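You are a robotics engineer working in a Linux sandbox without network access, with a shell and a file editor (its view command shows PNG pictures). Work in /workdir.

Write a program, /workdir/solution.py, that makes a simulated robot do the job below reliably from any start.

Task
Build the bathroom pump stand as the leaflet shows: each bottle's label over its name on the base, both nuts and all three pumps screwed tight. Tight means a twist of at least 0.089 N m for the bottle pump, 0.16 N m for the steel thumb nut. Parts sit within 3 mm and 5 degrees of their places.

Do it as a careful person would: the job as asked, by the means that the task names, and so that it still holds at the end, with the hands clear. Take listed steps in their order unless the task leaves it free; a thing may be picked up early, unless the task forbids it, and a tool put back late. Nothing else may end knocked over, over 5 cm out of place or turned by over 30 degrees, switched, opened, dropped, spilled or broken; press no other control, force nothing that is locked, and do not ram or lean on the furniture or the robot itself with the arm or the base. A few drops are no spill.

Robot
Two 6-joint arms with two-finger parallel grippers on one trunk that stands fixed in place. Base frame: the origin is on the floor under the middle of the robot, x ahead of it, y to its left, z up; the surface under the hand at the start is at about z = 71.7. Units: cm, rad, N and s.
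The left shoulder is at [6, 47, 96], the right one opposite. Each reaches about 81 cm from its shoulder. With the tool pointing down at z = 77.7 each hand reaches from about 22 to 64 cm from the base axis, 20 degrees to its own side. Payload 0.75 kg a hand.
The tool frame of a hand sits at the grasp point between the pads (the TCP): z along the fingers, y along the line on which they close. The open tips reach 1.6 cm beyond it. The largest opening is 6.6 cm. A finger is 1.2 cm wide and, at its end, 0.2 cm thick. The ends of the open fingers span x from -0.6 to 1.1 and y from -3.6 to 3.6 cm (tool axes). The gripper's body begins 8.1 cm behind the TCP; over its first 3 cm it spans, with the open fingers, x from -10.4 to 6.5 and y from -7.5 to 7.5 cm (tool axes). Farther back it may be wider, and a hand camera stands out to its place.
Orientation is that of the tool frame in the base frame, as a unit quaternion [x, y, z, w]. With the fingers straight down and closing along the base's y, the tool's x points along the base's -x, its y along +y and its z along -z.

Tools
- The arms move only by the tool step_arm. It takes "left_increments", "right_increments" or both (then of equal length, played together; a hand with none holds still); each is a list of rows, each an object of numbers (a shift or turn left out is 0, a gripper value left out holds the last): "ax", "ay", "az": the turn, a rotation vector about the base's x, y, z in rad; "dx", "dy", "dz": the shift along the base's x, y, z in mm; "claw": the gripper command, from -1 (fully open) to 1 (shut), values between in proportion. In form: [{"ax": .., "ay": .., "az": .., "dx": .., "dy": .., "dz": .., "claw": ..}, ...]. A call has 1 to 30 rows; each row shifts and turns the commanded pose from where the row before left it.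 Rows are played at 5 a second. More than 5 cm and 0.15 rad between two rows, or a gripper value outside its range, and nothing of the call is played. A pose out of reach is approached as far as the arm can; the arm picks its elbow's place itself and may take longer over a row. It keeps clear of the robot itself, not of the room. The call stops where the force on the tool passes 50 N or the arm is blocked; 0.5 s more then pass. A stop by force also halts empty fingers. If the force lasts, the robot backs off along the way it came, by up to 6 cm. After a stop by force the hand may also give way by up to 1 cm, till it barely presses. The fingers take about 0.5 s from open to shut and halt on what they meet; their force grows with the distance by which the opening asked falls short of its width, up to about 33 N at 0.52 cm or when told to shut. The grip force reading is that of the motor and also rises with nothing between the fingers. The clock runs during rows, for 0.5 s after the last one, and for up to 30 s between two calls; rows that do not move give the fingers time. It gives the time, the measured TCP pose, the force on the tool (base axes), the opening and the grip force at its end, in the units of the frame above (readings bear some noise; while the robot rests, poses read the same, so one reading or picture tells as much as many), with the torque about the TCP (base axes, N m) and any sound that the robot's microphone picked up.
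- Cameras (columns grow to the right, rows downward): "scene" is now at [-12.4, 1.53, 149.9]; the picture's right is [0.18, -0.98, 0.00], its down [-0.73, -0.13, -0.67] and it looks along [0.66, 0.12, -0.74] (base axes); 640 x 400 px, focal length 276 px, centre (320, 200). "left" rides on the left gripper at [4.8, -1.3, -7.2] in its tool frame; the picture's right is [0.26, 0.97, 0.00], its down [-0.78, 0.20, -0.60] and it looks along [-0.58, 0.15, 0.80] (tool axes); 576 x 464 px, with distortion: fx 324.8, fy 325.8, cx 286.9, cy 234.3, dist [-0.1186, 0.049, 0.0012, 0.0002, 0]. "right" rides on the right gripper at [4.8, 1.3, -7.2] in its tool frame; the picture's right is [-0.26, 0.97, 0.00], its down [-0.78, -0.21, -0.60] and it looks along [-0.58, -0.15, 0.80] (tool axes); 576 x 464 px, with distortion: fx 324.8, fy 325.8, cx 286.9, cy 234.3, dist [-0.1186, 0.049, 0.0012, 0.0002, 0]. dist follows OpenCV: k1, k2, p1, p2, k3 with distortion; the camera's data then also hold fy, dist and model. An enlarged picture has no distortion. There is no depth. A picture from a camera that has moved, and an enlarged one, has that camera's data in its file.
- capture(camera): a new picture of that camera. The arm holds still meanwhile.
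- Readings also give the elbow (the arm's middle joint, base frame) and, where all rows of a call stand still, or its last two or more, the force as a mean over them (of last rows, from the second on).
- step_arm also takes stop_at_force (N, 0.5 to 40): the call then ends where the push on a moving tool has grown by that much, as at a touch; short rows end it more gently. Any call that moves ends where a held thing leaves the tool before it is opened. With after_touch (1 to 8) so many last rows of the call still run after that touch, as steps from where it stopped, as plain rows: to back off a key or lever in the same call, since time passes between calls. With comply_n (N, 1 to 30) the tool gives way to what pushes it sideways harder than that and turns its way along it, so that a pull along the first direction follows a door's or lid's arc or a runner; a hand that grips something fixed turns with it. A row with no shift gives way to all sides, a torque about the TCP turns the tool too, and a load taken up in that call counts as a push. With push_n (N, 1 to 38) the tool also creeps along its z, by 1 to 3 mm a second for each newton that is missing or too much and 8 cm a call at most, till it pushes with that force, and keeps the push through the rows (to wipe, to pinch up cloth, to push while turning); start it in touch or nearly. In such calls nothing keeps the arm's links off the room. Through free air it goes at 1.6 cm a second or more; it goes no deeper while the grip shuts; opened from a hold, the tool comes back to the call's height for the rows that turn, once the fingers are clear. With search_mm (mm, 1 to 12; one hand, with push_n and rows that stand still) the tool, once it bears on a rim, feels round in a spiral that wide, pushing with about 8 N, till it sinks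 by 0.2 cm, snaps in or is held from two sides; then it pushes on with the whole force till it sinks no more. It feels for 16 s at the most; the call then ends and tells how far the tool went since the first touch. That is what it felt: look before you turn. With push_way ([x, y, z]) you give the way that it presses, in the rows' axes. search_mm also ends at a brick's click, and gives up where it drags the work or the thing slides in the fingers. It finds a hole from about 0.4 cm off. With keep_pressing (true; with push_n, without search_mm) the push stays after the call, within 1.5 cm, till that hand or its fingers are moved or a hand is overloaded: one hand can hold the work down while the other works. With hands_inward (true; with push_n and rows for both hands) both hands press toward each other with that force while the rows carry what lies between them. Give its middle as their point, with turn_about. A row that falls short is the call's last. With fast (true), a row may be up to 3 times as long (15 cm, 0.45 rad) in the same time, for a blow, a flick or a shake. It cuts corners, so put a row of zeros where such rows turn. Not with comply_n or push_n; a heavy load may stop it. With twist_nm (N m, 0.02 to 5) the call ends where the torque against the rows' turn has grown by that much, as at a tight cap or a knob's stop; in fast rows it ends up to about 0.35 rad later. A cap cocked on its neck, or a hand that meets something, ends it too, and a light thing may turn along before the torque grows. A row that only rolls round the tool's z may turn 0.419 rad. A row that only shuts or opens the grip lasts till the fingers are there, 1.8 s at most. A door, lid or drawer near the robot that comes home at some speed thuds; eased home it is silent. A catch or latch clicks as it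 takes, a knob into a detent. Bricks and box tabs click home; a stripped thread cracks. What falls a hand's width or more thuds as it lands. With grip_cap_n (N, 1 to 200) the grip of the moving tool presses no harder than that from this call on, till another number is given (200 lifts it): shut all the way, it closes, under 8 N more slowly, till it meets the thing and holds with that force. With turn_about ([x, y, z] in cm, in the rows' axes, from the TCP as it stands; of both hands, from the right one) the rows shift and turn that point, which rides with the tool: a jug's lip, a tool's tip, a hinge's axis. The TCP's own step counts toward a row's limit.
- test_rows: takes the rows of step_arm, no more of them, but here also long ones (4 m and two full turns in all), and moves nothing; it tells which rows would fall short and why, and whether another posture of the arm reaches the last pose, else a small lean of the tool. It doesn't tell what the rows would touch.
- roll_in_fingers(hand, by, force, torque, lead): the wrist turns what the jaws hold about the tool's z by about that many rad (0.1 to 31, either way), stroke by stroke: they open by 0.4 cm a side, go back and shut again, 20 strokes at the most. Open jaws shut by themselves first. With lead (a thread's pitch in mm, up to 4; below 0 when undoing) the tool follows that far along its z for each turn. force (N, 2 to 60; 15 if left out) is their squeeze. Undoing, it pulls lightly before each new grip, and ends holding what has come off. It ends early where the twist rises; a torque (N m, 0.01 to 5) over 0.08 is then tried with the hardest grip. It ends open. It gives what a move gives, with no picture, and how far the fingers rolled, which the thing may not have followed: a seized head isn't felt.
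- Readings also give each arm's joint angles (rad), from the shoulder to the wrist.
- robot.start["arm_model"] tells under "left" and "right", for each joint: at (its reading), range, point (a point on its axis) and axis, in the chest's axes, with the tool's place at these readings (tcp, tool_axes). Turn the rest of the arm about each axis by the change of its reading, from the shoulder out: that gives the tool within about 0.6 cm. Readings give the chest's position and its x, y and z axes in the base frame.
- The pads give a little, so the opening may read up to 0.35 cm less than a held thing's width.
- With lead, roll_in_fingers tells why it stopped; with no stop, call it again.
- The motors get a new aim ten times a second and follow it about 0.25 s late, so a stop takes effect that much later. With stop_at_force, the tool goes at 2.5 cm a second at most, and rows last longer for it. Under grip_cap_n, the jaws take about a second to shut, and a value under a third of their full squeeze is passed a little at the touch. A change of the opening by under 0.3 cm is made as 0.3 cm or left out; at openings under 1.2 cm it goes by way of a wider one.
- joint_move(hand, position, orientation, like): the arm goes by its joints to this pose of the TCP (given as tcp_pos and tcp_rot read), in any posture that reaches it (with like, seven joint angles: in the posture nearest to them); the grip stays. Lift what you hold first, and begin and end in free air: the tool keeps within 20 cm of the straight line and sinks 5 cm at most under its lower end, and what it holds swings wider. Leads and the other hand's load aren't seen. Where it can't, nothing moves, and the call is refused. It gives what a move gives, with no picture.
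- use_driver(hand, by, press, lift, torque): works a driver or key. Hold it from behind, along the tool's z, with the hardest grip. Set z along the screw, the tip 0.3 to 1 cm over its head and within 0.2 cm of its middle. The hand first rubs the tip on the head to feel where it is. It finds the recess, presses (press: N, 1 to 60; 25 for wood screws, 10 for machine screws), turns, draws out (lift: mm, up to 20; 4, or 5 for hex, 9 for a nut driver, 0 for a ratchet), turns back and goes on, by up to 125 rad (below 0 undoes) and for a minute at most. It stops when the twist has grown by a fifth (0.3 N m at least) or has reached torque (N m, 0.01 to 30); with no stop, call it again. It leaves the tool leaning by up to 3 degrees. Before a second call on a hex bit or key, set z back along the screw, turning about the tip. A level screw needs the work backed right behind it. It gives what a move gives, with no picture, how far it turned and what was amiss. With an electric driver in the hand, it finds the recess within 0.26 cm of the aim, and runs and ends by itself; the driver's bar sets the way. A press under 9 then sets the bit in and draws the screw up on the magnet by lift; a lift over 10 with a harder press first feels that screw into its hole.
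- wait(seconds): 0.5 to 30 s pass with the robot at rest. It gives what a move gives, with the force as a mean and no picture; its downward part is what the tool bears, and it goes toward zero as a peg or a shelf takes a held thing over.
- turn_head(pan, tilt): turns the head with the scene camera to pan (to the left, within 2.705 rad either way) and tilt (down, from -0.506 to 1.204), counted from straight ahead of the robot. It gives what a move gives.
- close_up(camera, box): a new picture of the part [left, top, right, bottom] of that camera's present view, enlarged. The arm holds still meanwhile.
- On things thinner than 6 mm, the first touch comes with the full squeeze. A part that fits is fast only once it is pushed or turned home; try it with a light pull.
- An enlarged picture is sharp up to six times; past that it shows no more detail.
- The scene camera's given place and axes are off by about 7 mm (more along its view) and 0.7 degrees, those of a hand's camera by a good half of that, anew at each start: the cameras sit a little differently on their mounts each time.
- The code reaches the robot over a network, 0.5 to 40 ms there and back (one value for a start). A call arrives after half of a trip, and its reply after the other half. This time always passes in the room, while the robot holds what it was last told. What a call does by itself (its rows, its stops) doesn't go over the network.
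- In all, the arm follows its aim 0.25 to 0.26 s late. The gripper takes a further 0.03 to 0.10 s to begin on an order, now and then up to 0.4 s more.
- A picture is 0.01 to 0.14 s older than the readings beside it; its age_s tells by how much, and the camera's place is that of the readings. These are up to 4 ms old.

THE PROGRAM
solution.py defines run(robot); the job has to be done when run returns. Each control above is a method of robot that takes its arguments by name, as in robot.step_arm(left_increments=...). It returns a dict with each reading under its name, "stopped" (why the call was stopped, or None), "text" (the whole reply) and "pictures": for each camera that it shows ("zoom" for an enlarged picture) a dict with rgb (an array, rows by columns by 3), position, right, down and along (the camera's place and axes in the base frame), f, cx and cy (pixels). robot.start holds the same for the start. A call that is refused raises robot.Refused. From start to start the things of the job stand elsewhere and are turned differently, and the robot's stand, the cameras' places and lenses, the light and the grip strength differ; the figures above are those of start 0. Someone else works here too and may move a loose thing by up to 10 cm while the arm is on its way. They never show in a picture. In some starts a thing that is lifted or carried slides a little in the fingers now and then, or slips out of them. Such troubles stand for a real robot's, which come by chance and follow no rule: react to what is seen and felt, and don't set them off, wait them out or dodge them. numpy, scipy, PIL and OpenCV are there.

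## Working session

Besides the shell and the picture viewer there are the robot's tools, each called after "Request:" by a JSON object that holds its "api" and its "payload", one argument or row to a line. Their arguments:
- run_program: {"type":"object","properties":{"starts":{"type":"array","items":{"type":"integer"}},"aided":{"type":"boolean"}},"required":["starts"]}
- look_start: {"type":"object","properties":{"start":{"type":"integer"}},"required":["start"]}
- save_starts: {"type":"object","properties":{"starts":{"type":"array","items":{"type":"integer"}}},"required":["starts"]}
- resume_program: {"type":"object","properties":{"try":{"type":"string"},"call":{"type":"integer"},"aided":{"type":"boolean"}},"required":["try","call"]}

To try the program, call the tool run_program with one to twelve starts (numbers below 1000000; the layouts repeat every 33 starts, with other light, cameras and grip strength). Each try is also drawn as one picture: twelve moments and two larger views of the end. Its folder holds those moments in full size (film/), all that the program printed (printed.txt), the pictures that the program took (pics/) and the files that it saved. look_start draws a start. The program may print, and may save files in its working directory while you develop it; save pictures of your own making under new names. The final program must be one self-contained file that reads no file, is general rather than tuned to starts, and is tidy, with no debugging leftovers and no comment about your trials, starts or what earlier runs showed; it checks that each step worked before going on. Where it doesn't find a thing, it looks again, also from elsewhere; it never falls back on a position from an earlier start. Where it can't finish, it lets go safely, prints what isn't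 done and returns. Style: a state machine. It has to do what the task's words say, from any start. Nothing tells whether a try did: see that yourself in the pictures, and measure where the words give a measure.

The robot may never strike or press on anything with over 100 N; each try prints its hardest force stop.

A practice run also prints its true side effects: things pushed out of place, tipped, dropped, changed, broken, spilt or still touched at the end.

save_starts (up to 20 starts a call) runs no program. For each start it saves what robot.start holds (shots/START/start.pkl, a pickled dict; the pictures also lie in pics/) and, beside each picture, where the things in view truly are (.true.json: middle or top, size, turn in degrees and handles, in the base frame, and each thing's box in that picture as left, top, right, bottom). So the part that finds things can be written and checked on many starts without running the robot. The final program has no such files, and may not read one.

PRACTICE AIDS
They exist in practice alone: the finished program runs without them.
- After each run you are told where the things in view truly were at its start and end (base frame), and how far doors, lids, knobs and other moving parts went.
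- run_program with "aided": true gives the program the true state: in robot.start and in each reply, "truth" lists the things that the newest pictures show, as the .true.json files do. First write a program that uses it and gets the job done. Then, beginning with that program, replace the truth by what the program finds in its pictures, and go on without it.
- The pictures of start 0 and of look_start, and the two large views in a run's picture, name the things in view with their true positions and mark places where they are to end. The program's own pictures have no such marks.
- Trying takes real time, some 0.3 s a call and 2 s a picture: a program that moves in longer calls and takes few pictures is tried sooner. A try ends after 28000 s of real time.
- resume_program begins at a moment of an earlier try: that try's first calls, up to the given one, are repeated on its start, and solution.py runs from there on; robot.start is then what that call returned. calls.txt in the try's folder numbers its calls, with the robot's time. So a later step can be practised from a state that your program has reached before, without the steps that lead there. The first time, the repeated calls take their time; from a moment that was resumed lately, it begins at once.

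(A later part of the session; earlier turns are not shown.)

```bash
cd /workdir && wc -l src/*.py && ls runs | tail -15
```

```text
   266 src/a_geometry.py
   169 src/b_parts.py
   180 src/c_view.py
   117 src/d_search.py
   336 src/e_arm.py
   222 src/f_world.py
   356 src/g_plan.py
   494 src/h_eyes.py
   495 src/i_job.py
  2635 total
032_start19
032_start3
032_start5
033_start1
033_start11
033_start13
033_start14
033_start15
033_start16
033_start2
033_start4
033_start6
033_start7
033_start8
033_start9
```

```bash
cd /workdir && cat src/a_geometry.py src/b_parts.py
```

```text
"""Builds the bathroom pump stand: three bottles, the collar plate, two nuts, three pumps.

Lengths are in cm, angles in rad; a pose is a 4 x 4 matrix in the robot's base frame.
"""
import collections
import contextlib
import enum
import functools
import itertools

import cv2
import numpy as np
from scipy.optimize import least_squares
from scipy.sparse.csgraph import dijkstra
from scipy.spatial import ConvexHull
from scipy.spatial.transform import Rotation

# ---------------------------------------------------------------------------------------------
# Geometry
# ---------------------------------------------------------------------------------------------

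PI = np.pi
UP = np.array([0.0, 0.0, 1.0])
norm = np.linalg.norm
rad = np.radians


def pose(place=(0, 0, 0), axes=np.eye(3)):
    result = np.eye(4)
    result[:3, :3], result[:3, 3] = axes, place
    return result


def shift(x=0.0, y=0.0, z=0.0):
    return pose((x, y, z))


def turn_x(angle):
    c, s = np.cos(angle), np.sin(angle)
    return np.array([[1, 0, 0, 0], [0, c, -s, 0], [0, s, c, 0], [0, 0, 0, 1]])


def turn_y(angle):
    c, s = np.cos(angle), np.sin(angle)
    return np.array([[c, 0, s, 0], [0, 1, 0, 0], [-s, 0, c, 0], [0, 0, 0, 1]])


def turn_z(angle):
    c, s = np.cos(angle), np.sin(angle)
    return np.array([[c, -s, 0, 0], [s, c, 0, 0], [0, 0, 1, 0], [0, 0, 0, 1]])


def inv(m):
    return pose(-m[:3, :3].T @ m[:3, 3], m[:3, :3].T)


def from_vector(v):
    """The pose of a shift and a rotation vector."""
    return pose(v[:3], cv2.Rodrigues(np.array(v[3:6], float))[0])


def to_vector(m):
    return np.r_[m[:3, 3], Rotation.from_matrix(m[:3, :3]).as_rotvec()]


def nudged(m, v):
    """The pose m shifted by v[:3] and turned by v[3:] about its own origin, in outer axes."""
    return pose(m[:3, 3] + v[:3], from_vector(v)[:3, :3] @ m[:3, :3])


def difference(a, b):
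    """The nudge that takes pose b to pose a."""
    return to_vector(pose(a[:3, 3] - b[:3, 3], a[:3, :3] @ b[:3, :3].T))


def lever(m, pivot):
    """The matrix that tells a nudge of pose m as a nudge of the pivot, in the pivot's own axes."""
    result = np.eye(6)
    result[:3, 3:] = np.cross(np.eye(3), pivot[:3, 3] - m[:3, 3]).T
    return np.kron(np.eye(2), pivot[:3, :3].T) @ result


def put(m, points):
    return np.asarray(points, float) @ m[:3, :3].T + m[:3, 3]


def unit(v):
    return v / (norm(v, axis=-1, keepdims=True) + 1e-12)


def wrap(angle, period=2 * PI):
    return (angle + period / 2) % period - period / 2


def heading(v):
    return np.arctan2(v[1], v[0])


def angle_between(a, b):
    return np.arccos(np.clip(unit(a) @ unit(b), -1, 1))


def spaced(a, b, step):
    """Points from a to b, both included, no farther apart than step."""
    a, b = np.asarray(a, float), np.asarray(b, float)
    return np.linspace(a, b, int(np.ceil(norm(b - a) / step - 1e-9)) + 1)


def levelled(m):
    """The pose m with its z axis set upright."""
    return pose(m[:3, 3]) @ turn_z(heading(m[:3, 0]))


def box_corners(low, high):
    return np.array(list(itertools.product(*zip(low, high))), float)


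def disc_corners(x, y, z, radius, count=12):
    angle = np.arange(count) * 2 * PI / count
    return np.c_[x + radius * np.cos(angle), y + radius * np.sin(angle), np.full(count, z)]


class Solid:
    """A union of convex pieces, kept as their planes and as points along their edges."""

    def __init__(self, pieces, where, planes, starts, points):
        self.pieces, self.where = pieces, where
        self.planes, self.starts, self.points = planes, starts, points
        self.low, self.high = points.min(0), points.max(0)

    @classmethod
    def around(cls, pieces, step=0.6):
        """The solid whose pieces are the hulls of these sets of corners."""
        planes, points = [], []
        for corners in pieces:
            hull = ConvexHull(corners)
            flat = hull.equations.round(5)
            planes.append(np.unique(flat, axis=0))
            for face, neighbours in enumerate(hull.neighbors):
                for k, other in enumerate(neighbours):
                    if other > face and (flat[face] != flat[other]).any():
                        points.append(spaced(*hull.points[np.delete(hull.simplices[face], k)], step))
        points = np.vstack(points)
        _, keep = np.unique(np.round(points / (0.4 * step)), axis=0, return_index=True)
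        points = np.vstack([points[keep], *pieces])
        starts = np.cumsum([0] + [len(p) for p in planes[:-1]])
        return cls(pieces, np.eye(4), np.vstack(planes), starts, np.unique(points.round(3), axis=0))

    def at(self, m):
        return Solid(self.pieces, m @ self.where, self.planes @ inv(m), self.starts, put(m, self.points))

    def distance(self, points):
        """A lower bound of each point's distance; below zero inside."""
        beyond = self.planes[:, :3] @ points.T + self.planes[:, 3:]
        return np.maximum.reduceat(beyond, self.starts).min(0)

    @property
    def corners(self):
        return put(self.where, np.vstack(self.pieces))

    @property
    def cores(self):
        return put(self.where, [piece.mean(0) for piece in self.pieces])

    def gap(self, other, limit):
        """The room between two solids, or limit where there is more."""
        if (self.low > other.high + limit).any() or (other.low > self.high + limit).any():
            return limit
        least = limit
        for a, b in ((self, other), (other, self)):
            near = b.points[((b.points > a.low - limit) & (b.points < a.high + limit)).all(1)]
            if len(near):
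                least = min(least, a.distance(near).min())
        return least

    def clashes(self, other):
        """Tells whether two solids lie deeper in each other than errors of sight can explain."""
        return min(*self.distance(other.cores), *other.distance(self.cores)) < -0.35 or self.gap(other, 0) < -0.7

    def hides(self, points, eye, shrink=0.04):
        """Tells for each point whether the solid lies between it and the eye."""
        start = self.planes[:, :3] @ points.T + self.planes[:, 3:] + shrink
        end = self.planes[:, :3] @ eye[:, None] + self.planes[:, 3:] + shrink
        falls = start > end
        crossing = start / np.where(falls, start - end, start - end - 1e-9)
        enter = np.maximum.reduceat(np.where(falls, crossing, 0), self.starts)
        leave = np.minimum.reduceat(np.where(falls, 1, crossing), self.starts)
        return (np.maximum(enter, 0) < np.minimum(leave, 1)).any(0)


class Shape:
    """A thing's form: convex pieces, and samples of the edges that it shows in pictures.

    A sample's tone is 1 where the thing is brighter than what lies beyond the edge, -1 where
    it is darker, and 0 where it may be either. dark holds places that always look dark.
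    """

    def __init__(self, step=0.6):
        self.pieces, self.rows, self.step, self.dark = [], [], step, np.zeros((0, 3))

    @classmethod
    def joined(cls, members):
        """One shape out of several, each given with its pose."""
        result = cls(1.5)
        for shape, where in members:
            place, along, outward, rest = np.split(shape.table, (3, 6, 9), axis=1)
            result.pieces += [put(where, piece) for piece in shape.pieces]
            result.rows += list(np.c_[put(where, place), along @ where[:3, :3].T, outward @ where[:3, :3].T, rest])
        return result

    def box(self, low, high):
        self.pieces.append(box_corners(low, high))

    def cylinder(self, x, y, low, high, radius, count=12):
        self.pieces.append(np.vstack([disc_corners(x, y, z, radius, count) for z in (low, high)]))

    def line(self, a, b, outward, count, tone=0, radius=0.0):
        a, b = np.array(a, float), np.array(b, float)
        for t in 0.05 + 0.9 * (np.arange(count) + 0.5) / count:
            self.rows.append(np.r_[a + t * (b - a), unit(b - a), outward, radius, tone])

    def frame(self, x, y, z, half_x, half_y, count_x, count_y, tone=0):
        for s in (-1, 1):
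            edge_x, edge_y = x + s * half_x, y + s * half_y
            self.line((x - half_x, edge_y, z), (x + half_x, edge_y, z), (0, s, 0), count_x, tone)
            self.line((edge_x, y - half_y, z), (edge_x, y + half_y, z), (s, 0, 0), count_y, tone)

    def ring(self, x, y, z, radius, count, tone=0):
        for u, v, _ in disc_corners(0, 0, 0, 1, count):
            self.rows.append(np.r_[x + radius * u, y + radius * v, z, -v, u, 0, u, v, 0, 0, tone])

    def rod(self, a, b, radius, count, tone=0):
        """The two outlines of a round rod, which depend on where it is seen from."""
        for s in (-1, 1):
            self.line(a, b, (0, 0, 0), count, tone, s * radius)

    def solid(self):
        return Solid.around(self.pieces, self.step)

    def table(self):
        return np.array(self.rows)

    def edges(self, eye):
        """Place, direction, outward direction and tone of the samples that face this eye."""
        place, along, outward, radius, tone = np.split(self.table, (3, 6, 9, 10), axis=1)
        sight = eye - place
        sight -= along * (sight * along).sum(1, keepdims=True)
        sine = np.clip(radius / (norm(sight, axis=1, keepdims=True) + 1e-9), -1, 1)
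        side = np.cross(along, unit(sight))
        place = place + radius * (unit(sight) * sine + side * np.sqrt(1 - sine ** 2))
        shown = ~self.solid.hides(place, eye)
        return place[shown], along[shown], (outward + side * np.sign(radius))[shown], tone[shown, 0]

    def outline(self, where, camera):
        """Place, slope of the sight line, outward normal and tone of the samples facing a camera."""
        place, along, outward, tone = self.edges(put(inv(where), camera[:3, 3]))
        seen = inv(camera) @ where
        local, along, outward = put(seen, place), along @ seen[:3, :3].T, outward @ seen[:3, :3].T
        slope = local[:, :2] / np.maximum(local[:, 2:], 1e-3)
        tangent = along[:, :2] - slope * along[:, 2:]
        normal = unit(tangent[:, ::-1] * (1, -1))
        lean = ((outward[:, :2] - slope * outward[:, 2:]) * normal).sum(1, keepdims=True)
        keep = norm(tangent, axis=1) > 0.2
        return put(where, place[keep]), slope[keep], np.where(lean < 0, -normal, normal)[keep], tone[keep]


# ---------------------------------------------------------------------------------------------
# The things' forms. Each stands on z = 0; the base's front, a label and a spout face -y.
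# ---------------------------------------------------------------------------------------------

POCKET_PITCH, POCKET_FLOOR, POCKET_RIM = 6.25, 0.62, 2.65
POST_X, POST_TOP, STUD_TOP = 11.6, 12.0, 13.8
BOTTLE_HALF, BOTTLE_SHOULDER, BOTTLE_TOP, NECK_RADIUS = 2.3, 11.3, 13.4, 1.16
PLATE_THICKNESS, REST_HEIGHT = 0.5, 1.58
NUT_RADIUS, NUT_TOP = 1.2, 1.4
TUBE_END, COLLAR_RADIUS, COLLAR_TOP, PUMP_TOP, SPOUT_Z, SPOUT_END = -9.8, 1.5, 1.6, 4.4, 4.0, 2.93


def base_shape():
    shape = Shape()
    shape.box((-12.8, -3.35, 0), (12.8, 3.35, POCKET_FLOOR))
    shape.frame(0, 0, POCKET_FLOOR, 12.79, 3.3, 30, 14, 1)
    for x in (-POST_X, POST_X):
        shape.cylinder(x, 0, POCKET_FLOOR, POST_TOP, 0.59, 8)
        shape.cylinder(x, 0, POST_TOP, STUD_TOP, 0.22, 6)
        shape.rod((x, 0, 1.6), (x, 0, POST_TOP), 0.59, 16)
        shape.rod((x, 0, POST_TOP), (x, 0, 13.6), 0.285, 4)
        shape.ring(x, 0, POST_TOP, 0.59, 24, 1)
        shape.ring(x, 0, STUD_TOP, 0.2, 12, 1)
    for x in (-POCKET_PITCH, 0, POCKET_PITCH):
        shape.frame(x, 0, POCKET_RIM, 2.715, 2.715, 8, 8, 1)
        shape.frame(x, 0, POCKET_RIM, 2.51, 2.51, 6, 6, -1)
        shape.frame(x, 0, POCKET_FLOOR, 2.39, 2.39, 4, 4, 1)
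        for s in (-2.54, 2.54):
            shape.box((x + s - 0.15, -2.69, POCKET_FLOOR), (x + s + 0.15, 2.69, POCKET_RIM - 0.1))
            shape.box((x - 2.69, s - 0.15, POCKET_FLOOR), (x + 2.69, s + 0.15, POCKET_RIM - 0.1))
    return shape


def bottle_shape(creases=False):
    """The bottle; its rounded creases are too soft for a fit, but help a first search."""
    shape, r = Shape(), 0.36
    c, brim = BOTTLE_HALF - r, BOTTLE_SHOULDER - 0.7 * r
    corners = list(itertools.product((-c, c), repeat=2))
    shape.pieces.append(np.vstack([disc_corners(x, y, z, r, 8) for x, y in corners for z in (0, brim + 0.1)]
                                  + [disc_corners(0, 0, 11.62, 1.1, 4)]))
    shape.cylinder(0, 0, BOTTLE_SHOULDER, BOTTLE_TOP, NECK_RADIUS)
    for x, y in corners:
        shape.rod((x, y, 0.5), (x, y, brim), r, 14)
    for s in (-c, c):
        shape.rod((-c, s, brim), (c, s, brim), r, 8)
        shape.rod((s, -c, brim), (s, c, brim), r, 8)
    shape.frame(0, 0, 0.1, BOTTLE_HALF - 0.03, BOTTLE_HALF - 0.03, 6, 6)
    shape.rod((0, 0, 11.66), (0, 0, BOTTLE_TOP), NECK_RADIUS, 5)
    shape.ring(0, 0, BOTTLE_TOP, NECK_RADIUS, 24, 1)
    shape.ring(0, 0, BOTTLE_TOP, 0.88, 24, -1)
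    if creases:
        shape.frame(0, 0, BOTTLE_SHOULDER, 2.2, 2.2, 12, 12)
        for x, y in itertools.product((-2.2, 2.2), repeat=2):
            shape.line((x, y, 0.5), (x, y, brim), (x, y, 0), 12)
    return shape


def plate_shape():
    shape = Shape()
    webs = (-14.1, -POCKET_PITCH, 0, POCKET_PITCH, 14.1)
    for s in (-1, 1):
        shape.box((-12.8, s * 1.2, 0), (12.8, s * 2.4, PLATE_THICKNESS))
        for a, b in zip(webs, webs[1:]):
            section = ((a + 1.35, -0.1), (b - 1.35, -0.1), (max(a + 0.6, -12.8), 1.3), (min(b - 0.6, 12.8), 1.3))
            shape.pieces.append(np.array([(x, s * y, z) for x, y in section for z in (0, PLATE_THICKNESS)]))
    shape.frame(0, 0, PLATE_THICKNESS, 12.8, 2.4, 30, 8)
    shape.frame(0, 0, 0, 12.8, 2.4, 30, 8)
    for x in (-POCKET_PITCH, 0, POCKET_PITCH):
        shape.ring(x, 0, PLATE_THICKNESS, 1.28, 24)
    for x in (-POST_X, POST_X):
        shape.ring(x, 0, PLATE_THICKNESS, 0.38, 12)
    return shape


def nut_shape():
    shape = Shape(0.4)
    shape.cylinder(0, 0, 0.4, NUT_TOP, NUT_RADIUS, 24)
    shape.cylinder(0, 0, 0, 0.4, 0.7)
    shape.ring(0, 0, NUT_TOP, NUT_RADIUS, 32)
    shape.ring(0, 0, NUT_TOP, 0.34, 16)
    shape.ring(0, 0, 0.4, NUT_RADIUS, 24)
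    return shape


def pump_shape(sketch=False, spout=False):
    """The pump, with the lower rim of its collar at z = 0; its sketch serves for a first search."""
    shape, pale = Shape(0.4), 1 if sketch else 0
    for low, high, radius, count, tone in ((TUBE_END, -2.6, 0.22, 20, pale), (-2.2, 0, 0.56, 5, pale),
                                           (0, COLLAR_TOP, COLLAR_RADIUS, 5, -1), (COLLAR_TOP, 3.3, 0.44, 3, -1),
                                           (3.3, PUMP_TOP, 1.03, 3, -1)):
        shape.cylinder(0, 0, low, high, radius, 16 if radius > 1 else 8)
        shape.rod((0, 0, low), (0, 0, high), radius, count, tone)
    for z, radius, count in ((0, COLLAR_RADIUS, 12), (COLLAR_TOP - 0.03, COLLAR_RADIUS - 0.03, 12), (3.3, 1.03, 8),
                             (PUMP_TOP - 0.15, 1.03, 8)):
        shape.ring(0, 0, z, radius, count if sketch else 2 * count)
    shape.dark = np.vstack([disc_corners(0, 0, z, radius, 4) for z, radius in ((0.5, 0.9), (1.1, 0.9), (3.9, 0.5))])
    if not sketch:
        shape.ring(0, 0, TUBE_END, 0.22, 6)
        shape.ring(0, 0, PUMP_TOP, 0.9, 16)
    if spout:
        ends = [disc_corners(0, 0, z, 0.4, 8) for z in (0, SPOUT_END)]
        shape.pieces.append(put(shift(z=SPOUT_Z) @ turn_x(PI / 2), np.vstack(ends)))
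        shape.rod((0, -SPOUT_END, SPOUT_Z), (0, -1.1, SPOUT_Z), 0.4, 8, -1)
    return shape


def holder_shape():
    shape = Shape(0.8)
    shape.box((-11.25, -4.47, 0), (11.25, 4.47, 0.6))
    shape.box((-11.25, -2.5, 9.85), (11.25, 2.5, 10.7))
    for z, half_y in ((0, 4.47), (0.6, 4.47), (9.85, 2.5), (10.7, 2.5)):
        shape.frame(0, 0, z, 11.25, half_y, 20, 6)
    for s in (-1, 1):
        shape.box((s * 10.65 - 0.6, -2.5, 0.6), (s * 10.65 + 0.6, 2.5, 9.85))
        for x, y in itertools.product((10.05, 11.25), (-2.5, 2.5)):
            shape.line((s * x, y, 0.6), (s * x, y, 9.85), (0, y, 0), 8)
    for x in (-6.55, 0, 6.55):
        shape.ring(x, 0, 10.7, 0.73, 12)
    return shape


def rest_shape():
    shape = Shape(0.8)
    shape.box((-9.6, -1.0, 0), (9.6, 1.0, 0.6))
    for x in (-9.6, 8.2):
        shape.box((x, -3.2, 0), (x + 1.4, 3.2, REST_HEIGHT))
    return shape


def leaflet_shape():
    shape = Shape(1.5)
    section = ((-9.75, 0), (-9.75, 0.6), (5.6, 26.6), (9.7, 26.6), (9.7, 0))
    shape.pieces.append(np.array([(x, y, z) for x in (-21, 21) for y, z in section]))
    shape.line((-21, -9.75, 0.6), (21, -9.75, 0.6), (0, -1, 0), 30, 1)
    for x in (-21, 21):
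        shape.line((x, -9.75, 0.6), (x, -4.3, 9.8), (x, 0, 0), 15, 1)
    return shape


BASE, BOTTLE, PLATE, NUT = base_shape(), bottle_shape(), plate_shape(), nut_shape()
PUMP, PUMP_BODY, PUMP_SKETCH = pump_shape(spout=True), pump_shape(), pump_shape(sketch=True)
CREASED_BOTTLE, HOLDER, REST, LEAFLET = bottle_shape(creases=True), holder_shape(), rest_shape(), leaflet_shape()

PAD_X = 0.35
# A finger's sections: z, x from and to, and how far its inner and outer face lie beyond the opening.
FINGER = ((1.6, -0.15, 0.87, 0.0, 0.28), (-3.0, -1.8, 1.8, 0.3, 2.2), (-4.2, -2.8, 2.8, 0.3, 2.7),
          (-8.1, -2.8, 2.8, 0.3, 3.2))


@functools.lru_cache(None)
def fingers_solid(opening):
    pieces = []
    for s in (-1, 1):
        sections = [box_corners((x0, s * (opening / 2 + y0), z), (x1, s * (opening / 2 + y1), z))[::2]
                    for z, x0, x1, y0, y1 in FINGER]
        pieces += [np.vstack(pair) for pair in zip(sections, sections[1:])]
    return Solid.around(pieces, 0.5)


PALM = Solid.around([box_corners((-3.2, -7.5, -11.5), (3.2, 7.5, -8.1)),
                     box_corners((-10.4, -2.4, -14.5), (0, 2.4, -8.1)),
                     box_corners((3.0, -3.2, -11.0), (6.5, 3.2, -5.6)),
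                     box_corners((-3.5, -3.5, -23.0), (3.5, 3.5, -11.5))], 1.0)
FOREARM_SOLID = Solid.around([box_corners((-3.5, -3.5, -3), (3.5, 3.5, 32))], 1.5)
# The deck that carries the arms, and their feet; z counts from the shoulders' height.
DECK = Solid.around([box_corners((-25, -64, -36), (17.2, 64, -12.5))]
                    + [np.vstack([disc_corners(6, y, z, 7.5) for z in (-12.5, 4)]) for y in (-47, 47)], 2.0)
```

```bash
cd /workdir && cat src/c_view.py src/d_search.py
```

```text
# ---------------------------------------------------------------------------------------------
# Pictures, and fitting shapes to them
# ---------------------------------------------------------------------------------------------

def camera_pose(picture):
    u, _, v = np.linalg.svd(np.array([picture["right"], picture["down"], picture["along"]]).T)
    return pose(picture["position"], u @ v)


def stitch(pictures):
    """One picture out of equally enlarged parts of a camera's view."""
    first = pictures[0]
    height, width = first["rgb"].shape[:2]
    centres = np.array([(p["cx"], p["cy"]) for p in pictures])
    centre = centres.max(0)
    size = tuple(int(n) for n in centre - centres.min(0) + (width, height))
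    weight = np.outer(np.bartlett(height + 2)[1:-1], np.bartlett(width + 2)[1:-1])[..., None] ** 2
    total = 0
    for picture, offset in zip(pictures, centre - centres):
        weighted = np.dstack([picture["rgb"] * weight, weight]).astype(np.float32)
        total = total + cv2.warpAffine(weighted, np.c_[np.eye(2), offset], size)
    return dict(first, rgb=total[..., :3] / (total[..., 3:] + 1e-20), cx=centre[0], cy=centre[1])


class View:
    """A picture without distortion, with the camera's pose and the solids that may hide things."""

    def __init__(self, picture, camera, screens=()):
        self.rgb, self.f = picture["rgb"], picture["f"]
        self.centre = np.array([picture["cx"], picture["cy"]]) - 0.5
        self.size = np.array(self.rgb.shape[1::-1])
        self.camera, self.screens = camera, list(screens)

    @property
    def eye(self):
        return self.camera[:3, 3]

    def smooth(self):
        return cv2.GaussianBlur(self.rgb.astype(np.float32), (0, 0), 0.8)

    def dark(self):
        """For each pixel how dark it is, from 0 to 1, with small gleams left out."""
        light = cv2.morphologyEx(self.smooth.max(2), cv2.MORPH_OPEN, np.ones((5, 5)))
        return np.clip(2.5 - light / (0.24 * np.percentile(light[::4, ::4], 70) + 1), 0, 1).astype(np.float32)

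    def project(self, points):
        local = (points - self.eye) @ self.camera[:3, :3]
        return local[..., :2] / np.maximum(local[..., 2:], 1e-3) * self.f + self.centre

    def shows(self, points, others=(), border=3):
        """Tells for each point whether it is in the picture and not hidden."""
        pixels = self.project(points)
        shown = ((pixels > border) & (pixels < self.size - 1 - border)).all(1)
        for solid in itertools.chain(self.screens, others):
            if not shown.any():
                break
            shown[shown] = ~solid.hides(points[shown], self.eye)
        return shown

    def sample(self, pixels, image=None):
        """The colours at a two-dimensional array of pixel places."""
        pixels = pixels.astype(np.float32)
        image = self.smooth if image is None else image
        return cv2.remap(image, pixels[..., 0], pixels[..., 1], cv2.INTER_LINEAR,
                         borderMode=cv2.BORDER_REPLICATE)

    def look_up(self, points, others=(), image=None):
        """The colours of those points that the picture shows."""
        pixels = self.project(points[self.shows(points, others)])
        return self.sample(pixels[None], image)[0] if len(pixels) else []

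    def outline(self, shape, where, others=()):
        """Place, pixel, outward normal and tone of the edge samples that should be in view."""
        place, slope, normal, tone = shape.outline(where, self.camera)
        keep = self.shows(place, others)
        return place[keep], slope[keep] * self.f + self.centre, normal[keep], tone[keep]

    def find_edges(self, pixels, normal, tone, reach):
        """Looks along each normal for the best edge; gives its offset and its strength, 0 to 1."""
        offsets = np.arange(-reach - 1, reach + 1.01, 0.5)
        line = pixels[:, None] + offsets[:, None] * normal[:, None]
        aside = 1.5 * (normal[:, ::-1] * (1, -1))[:, None]
        profile = (self.sample(line - aside) + self.sample(line) + self.sample(line + aside)) / 3
        rise = profile[:, 2:] - profile[:, :-2]
        step = norm(rise, axis=2) * (rise.sum(2) * tone[:, None] <= 0)
        inner, offsets = step[:, 1:-1], offsets[2:-2]
        peaks = np.where((inner >= step[:, 2:]) & (inner > step[:, :-2]), inner, 0)
        best = (peaks / (peaks + 15) * np.exp(-0.5 * (offsets / (0.6 * reach)) ** 2)).argmax(1)
        rows = np.arange(len(pixels))
        before, top, after = (step[rows, best + k] for k in range(3))
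        fine = 0.25 * (before - after) / np.minimum(before - 2 * top + after, -1e-6)
        strength = peaks[rows, best]
        return np.where(strength > 0, offsets[best] + fine, 0), strength / (strength + 10)


class Fit:
    """A shape's pose fitted to the edges in some views.

    spread tells how far the pose, or else the pivot, may be off (a nudge); reach how far an edge is
    sought at first. Of the count edge samples that should show, quality is the share that was found.
    """

    FINEST = 0.12

    def __init__(self, shape, guess, views, spread, reach=0.5, others=(), pivot=None):
        root = (np.eye(6) if pivot is None else lever(guess, pivot)) / np.c_[list(spread)]
        prior, self.pose = root.T @ root, guess
        self.quality, self.count, self.information = 0.0, 0, np.zeros((6, 6))
        rounds = int(np.ceil(np.log(self.FINEST / reach) / np.log(0.62))) + 1
        for width in reach * 0.62 ** np.arange(rounds):
            found = [m for m in (self._measure(shape, v, width, others) for v in views) if m]
            if not found:
                self.quality, self.count = 0.0, 0
                return
            slope, offset, strength, scatter = (np.concatenate(column) for column in zip(*found))
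            pull = prior @ difference(guess, self.pose)
            change = np.zeros(6)
            for _ in range(6):
                weight = strength / (1 + ((offset - slope @ change) / scatter) ** 2) ** 2
                self.information = slope.T @ (slope * weight[:, None])
                change = np.linalg.solve(self.information + prior, slope.T @ (weight * offset) + pull)
            self.pose = nudged(self.pose, change)
            hits = (np.abs(offset - slope @ change) < 1) & (strength > 0.3)
            self.quality, self.count = hits.mean(), len(hits)

    def _measure(self, shape, view, width, others):
        """How each sample moves with the pose, and where its edge is, in units of its tolerance."""
        place, pixels, normal, tone = view.outline(shape, self.pose, others)
        if not len(place):
            return None
        depth = (place - view.eye) @ view.camera[:3, 2]
        scale = view.f / np.median(depth)
        tolerance = max(1.0, self.FINEST / 2 * scale)
        reach = int(np.clip(width * scale, 2 * tolerance, 45) + 0.5)
        inward = -((pixels - view.centre) * normal).sum(1)
        gradient = np.c_[view.f * normal, inward] @ view.camera[:3, :3].T / depth[:, None]
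        slope = np.c_[gradient, np.cross(place - self.pose[:3, 3], gradient)]
        offset, strength = view.find_edges(pixels, normal, tone, reach)
        return slope / tolerance, offset / tolerance, strength, np.full(len(place), 0.3 * reach / tolerance)


def refitted(fit, shape, views, spread, others):
    """A fit, or a clearly better one that starts a little beside it."""
    steps = np.diag([0.35, 0.35, 0, 0, 0, 0.5 / norm(shape.solid.at(fit.pose).points[:, :2].std(0))])[[0, 1, 5, 2]]
    steps[3, :3] = 0.4 * unit(views[0].eye - fit.pose[:3, 3])
    for step, sign in itertools.product(steps, (-1, 1)):
        if fit.quality < 0.8:
            other = Fit(shape, nudged(fit.pose, sign * step), views, spread, 0.4, others)
            fit = other if other.quality > fit.quality + 0.06 and other.count > 0.8 * fit.count else fit
    return fit


class Drift:
    """The small nudge between where the scene camera sees the stand and where an arm finds it."""

    SPREAD = np.array([0.25, 0.25, 0.06, 0.001, 0.001, 0.006])

    def __init__(self, arm):
        self.arm, self.q = arm, arm.q
        self.information, self.pull = np.diag(1 / self.SPREAD ** 2), np.zeros(6)

    def holds_for(self, arm):
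        return arm is self.arm and np.abs(arm.q - self.q).max() < 0.7

    def add(self, stand, fit, nudge, pivot, floor):
        """Takes in a nudge of a fitted pose. At the pivot, the fit is no more exact than the floor."""
        forth = lever(fit.pose, pivot)
        back, slope = np.linalg.inv(forth), lever(stand, pivot)
        weight = 0.25 * back.T @ fit.information @ back
        weight = weight @ np.linalg.inv(np.eye(6) + np.diag(np.square(floor)) @ weight)
        self.information = self.information + slope.T @ weight @ slope
        self.pull = self.pull + slope.T @ weight @ forth @ nudge

    @property
    def nudge(self):
        return np.linalg.solve(self.information, self.pull)


class Chart:
    """A view's edges and dark places, laid onto level planes over the table."""

    CELL, LEVEL, WAYS, MARGIN = 0.4, 1.2, 28, 70
    DARK, HIDDEN = 1 << 28, 1 << 29

    def __init__(self, view, zone, table, others=()):
        self.view, self.table = view, table
        self.solids = view.screens + list(others)
        self.corner = np.array([zone[0][0], zone[1][1]])
        self.columns, self.rows = (np.subtract(zone[1], zone[0]) / self.CELL).astype(int) + 1
        blur = 0.4 * self.CELL / 2 * view.f / (view.eye[2] - table)
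        self.image = cv2.GaussianBlur(view.smooth, (0, 0), blur) if blur > 0.8 else view.smooth
        self.layers, self.answers = {}, {}

    def place(self, row, column):
        return np.array([self.corner[0] + self.CELL * column, self.corner[1] - self.CELL * row, self.table])

    def _hidden(self, z):
        """Marks the pixels in which something else stands before the plane at this height."""
        mask = np.zeros(self.image.shape[:2], np.uint8)
        for solid in self.solids:
            for piece in solid.pieces:
                corners = put(solid.where, piece)
                if corners[:, 2].max() > z + 0.3:
                    corners[:, 2] = np.maximum(corners[:, 2], z)
                    pixels = np.clip(self.view.project(corners), -2e4, 2e4).astype(np.int32)
                    cv2.fillConvexPoly(mask, cv2.convexHull(pixels), 255)
        return mask

    def _layer(self, level):
        """For each cell a bit for each way in which it gets brighter there, and two more bits."""
        view, step = self.view, self.CELL / 2
        x, y, z = self.place(-self.MARGIN, -self.MARGIN) + UP * level * self.LEVEL
        lens = np.array([[view.f, 0, view.centre[0]], [0, view.f, view.centre[1]], [0, 0, 1]])
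        plane = lens @ inv(view.camera)[:3] @ np.array([[step, 0, x], [0, -step, y], [0, 0, z], [0, 0, 1]])
        size = 2 * (self.columns + 2 * self.MARGIN), 2 * (self.rows + 2 * self.MARGIN)

        def flat(image, outside=0):
            return cv2.warpPerspective(image, plane, size, flags=cv2.INTER_LINEAR | cv2.WARP_INVERSE_MAP,
                                       borderValue=outside)

        image = flat(self.image)
        dx, dy = cv2.Sobel(image, -1, 1, 0), cv2.Sobel(image, -1, 0, 1)
        ones = np.ones((1, 3), np.float32)
        strong = cv2.transform(dx * dx + dy * dy, ones) > 55 ** 2
        way = cv2.phase(cv2.transform(dx, ones), cv2.transform(dy, ones)) * (self.WAYS / (2 * PI)) + 0.5
        bits = strong * (1 << way.astype(np.int32) % self.WAYS)
        bits = bits[1:-1:2] | bits[2::2] | bits[:-2:2]
        bits = bits[:, 1:-1:2] | bits[:, 2::2] | bits[:, :-2:2]
        behind = np.add.outer(plane[2, 1] * np.arange(size[1]), plane[2, 0] * np.arange(size[0])) + plane[2, 2] < 1
        hidden = (cv2.dilate(flat(self._hidden(z), 255), np.ones((3, 3))) > 0) | behind
        bits |= self.DARK * (flat(view.dark)[1:-1:2, 1:-1:2] > 0.5)
        return np.where(hidden[1:-1:2, 1:-1:2], self.HIDDEN, bits)

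    def _answer(self, level, wanted):
        """3 where the wanted bits are found, 0 where they are missing, 1 where the cell is hidden."""
        if (level, wanted) not in self.answers:
            if level not in self.layers:
                self.layers[level] = self._layer(level)
            layer = self.layers[level]
            self.answers[level, wanted] = (layer & wanted > 0) * np.uint8(3) + (layer == self.HIDDEN)
        return self.answers[level, wanted]

    def score(self, shape, rest, first, last):
        """For each cell of these rows, how well the shape in this resting pose fits there."""
        middle = self.place((first + last) / 2, self.columns / 2)
        where, above = pose(middle) @ rest, pose(self.view.eye) @ turn_x(PI)
        place, _, normal, tone = shape.outline(where, above)
        if not len(place) or place[:, 2].max() > self.view.eye[2] - 2:
            return np.zeros((last - first, self.columns), np.float32)
        way = np.round(np.arctan2(*-normal.T[::-1]) * self.WAYS / (2 * PI)).astype(int)
        rising, falling = (sum(1 << (way + turn + k) % self.WAYS for k in (-1, 0, 1)) for turn in (0, self.WAYS // 2))
        wanted = rising * (tone >= 0) + falling * (tone <= 0)
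        some = np.linspace(0, len(place) - 1, min(len(place), 85 - len(shape.dark))).astype(int)
        place = np.vstack([place[some], put(where, shape.dark)])
        wanted = np.r_[wanted[some], np.full(len(shape.dark), self.DARK)]
        level = np.round((place[:, 2] - self.table) / self.LEVEL).astype(int)
        sight = place - self.view.eye
        place = self.view.eye + sight * ((self.table + level * self.LEVEL - self.view.eye[2]) / sight[:, 2])[:, None]
        offset = np.round((place - middle)[:, :2] * (1, -1) / self.CELL - 0.5).astype(int)
        offset = np.clip(offset + self.MARGIN, 0, 2 * self.MARGIN - 1)
        total = np.zeros((last - first, self.columns), np.uint8)
        for height, bits, (column, row) in zip(level.tolist(), wanted.tolist(), offset.tolist()):
            total += self._answer(height, bits)[first + row:last + row, column:column + self.columns]
        return total * np.float32(1 / (3 * len(place)))


def candidates(shape, rests, charts, count):
    """The poses in which the shape fits best on these charts of one zone, with their scores."""
    chart = charts[0]
    best = np.zeros((chart.rows, chart.columns), np.float32)
    which = np.zeros(best.shape, int)
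    strip = 0.6 * (chart.view.eye[2] - chart.table) / chart.CELL
    bounds = np.linspace(0, chart.rows, int(chart.rows / strip) + 2).astype(int)
    for first, last in zip(bounds, bounds[1:]):
        for index, rest in enumerate(rests):
            score = sum(c.score(shape, rest, first, last) for c in charts) / len(charts)
            which[first:last][score > best[first:last]] = index
            best[first:last] = np.maximum(best[first:last], score)
    for c in charts:
        c.answers.clear()
    result = []
    for _ in range(count):
        row, column = np.unravel_index(best.argmax(), best.shape)
        if best[row, column] < 0.4:
            break
        result.append((best[row, column], pose(chart.place(row, column)) @ rests[which[row, column]]))
        best[max(row - 3, 0):row + 4, max(column - 3, 0):column + 4] = 0
    return result


def turned(rest, span, step):
    """A resting pose turned about the vertical through a span of angles."""
    return [turn_z(yaw) @ rest for yaw in np.linspace(0, span, int(span / step + 0.5), endpoint=False)]
```

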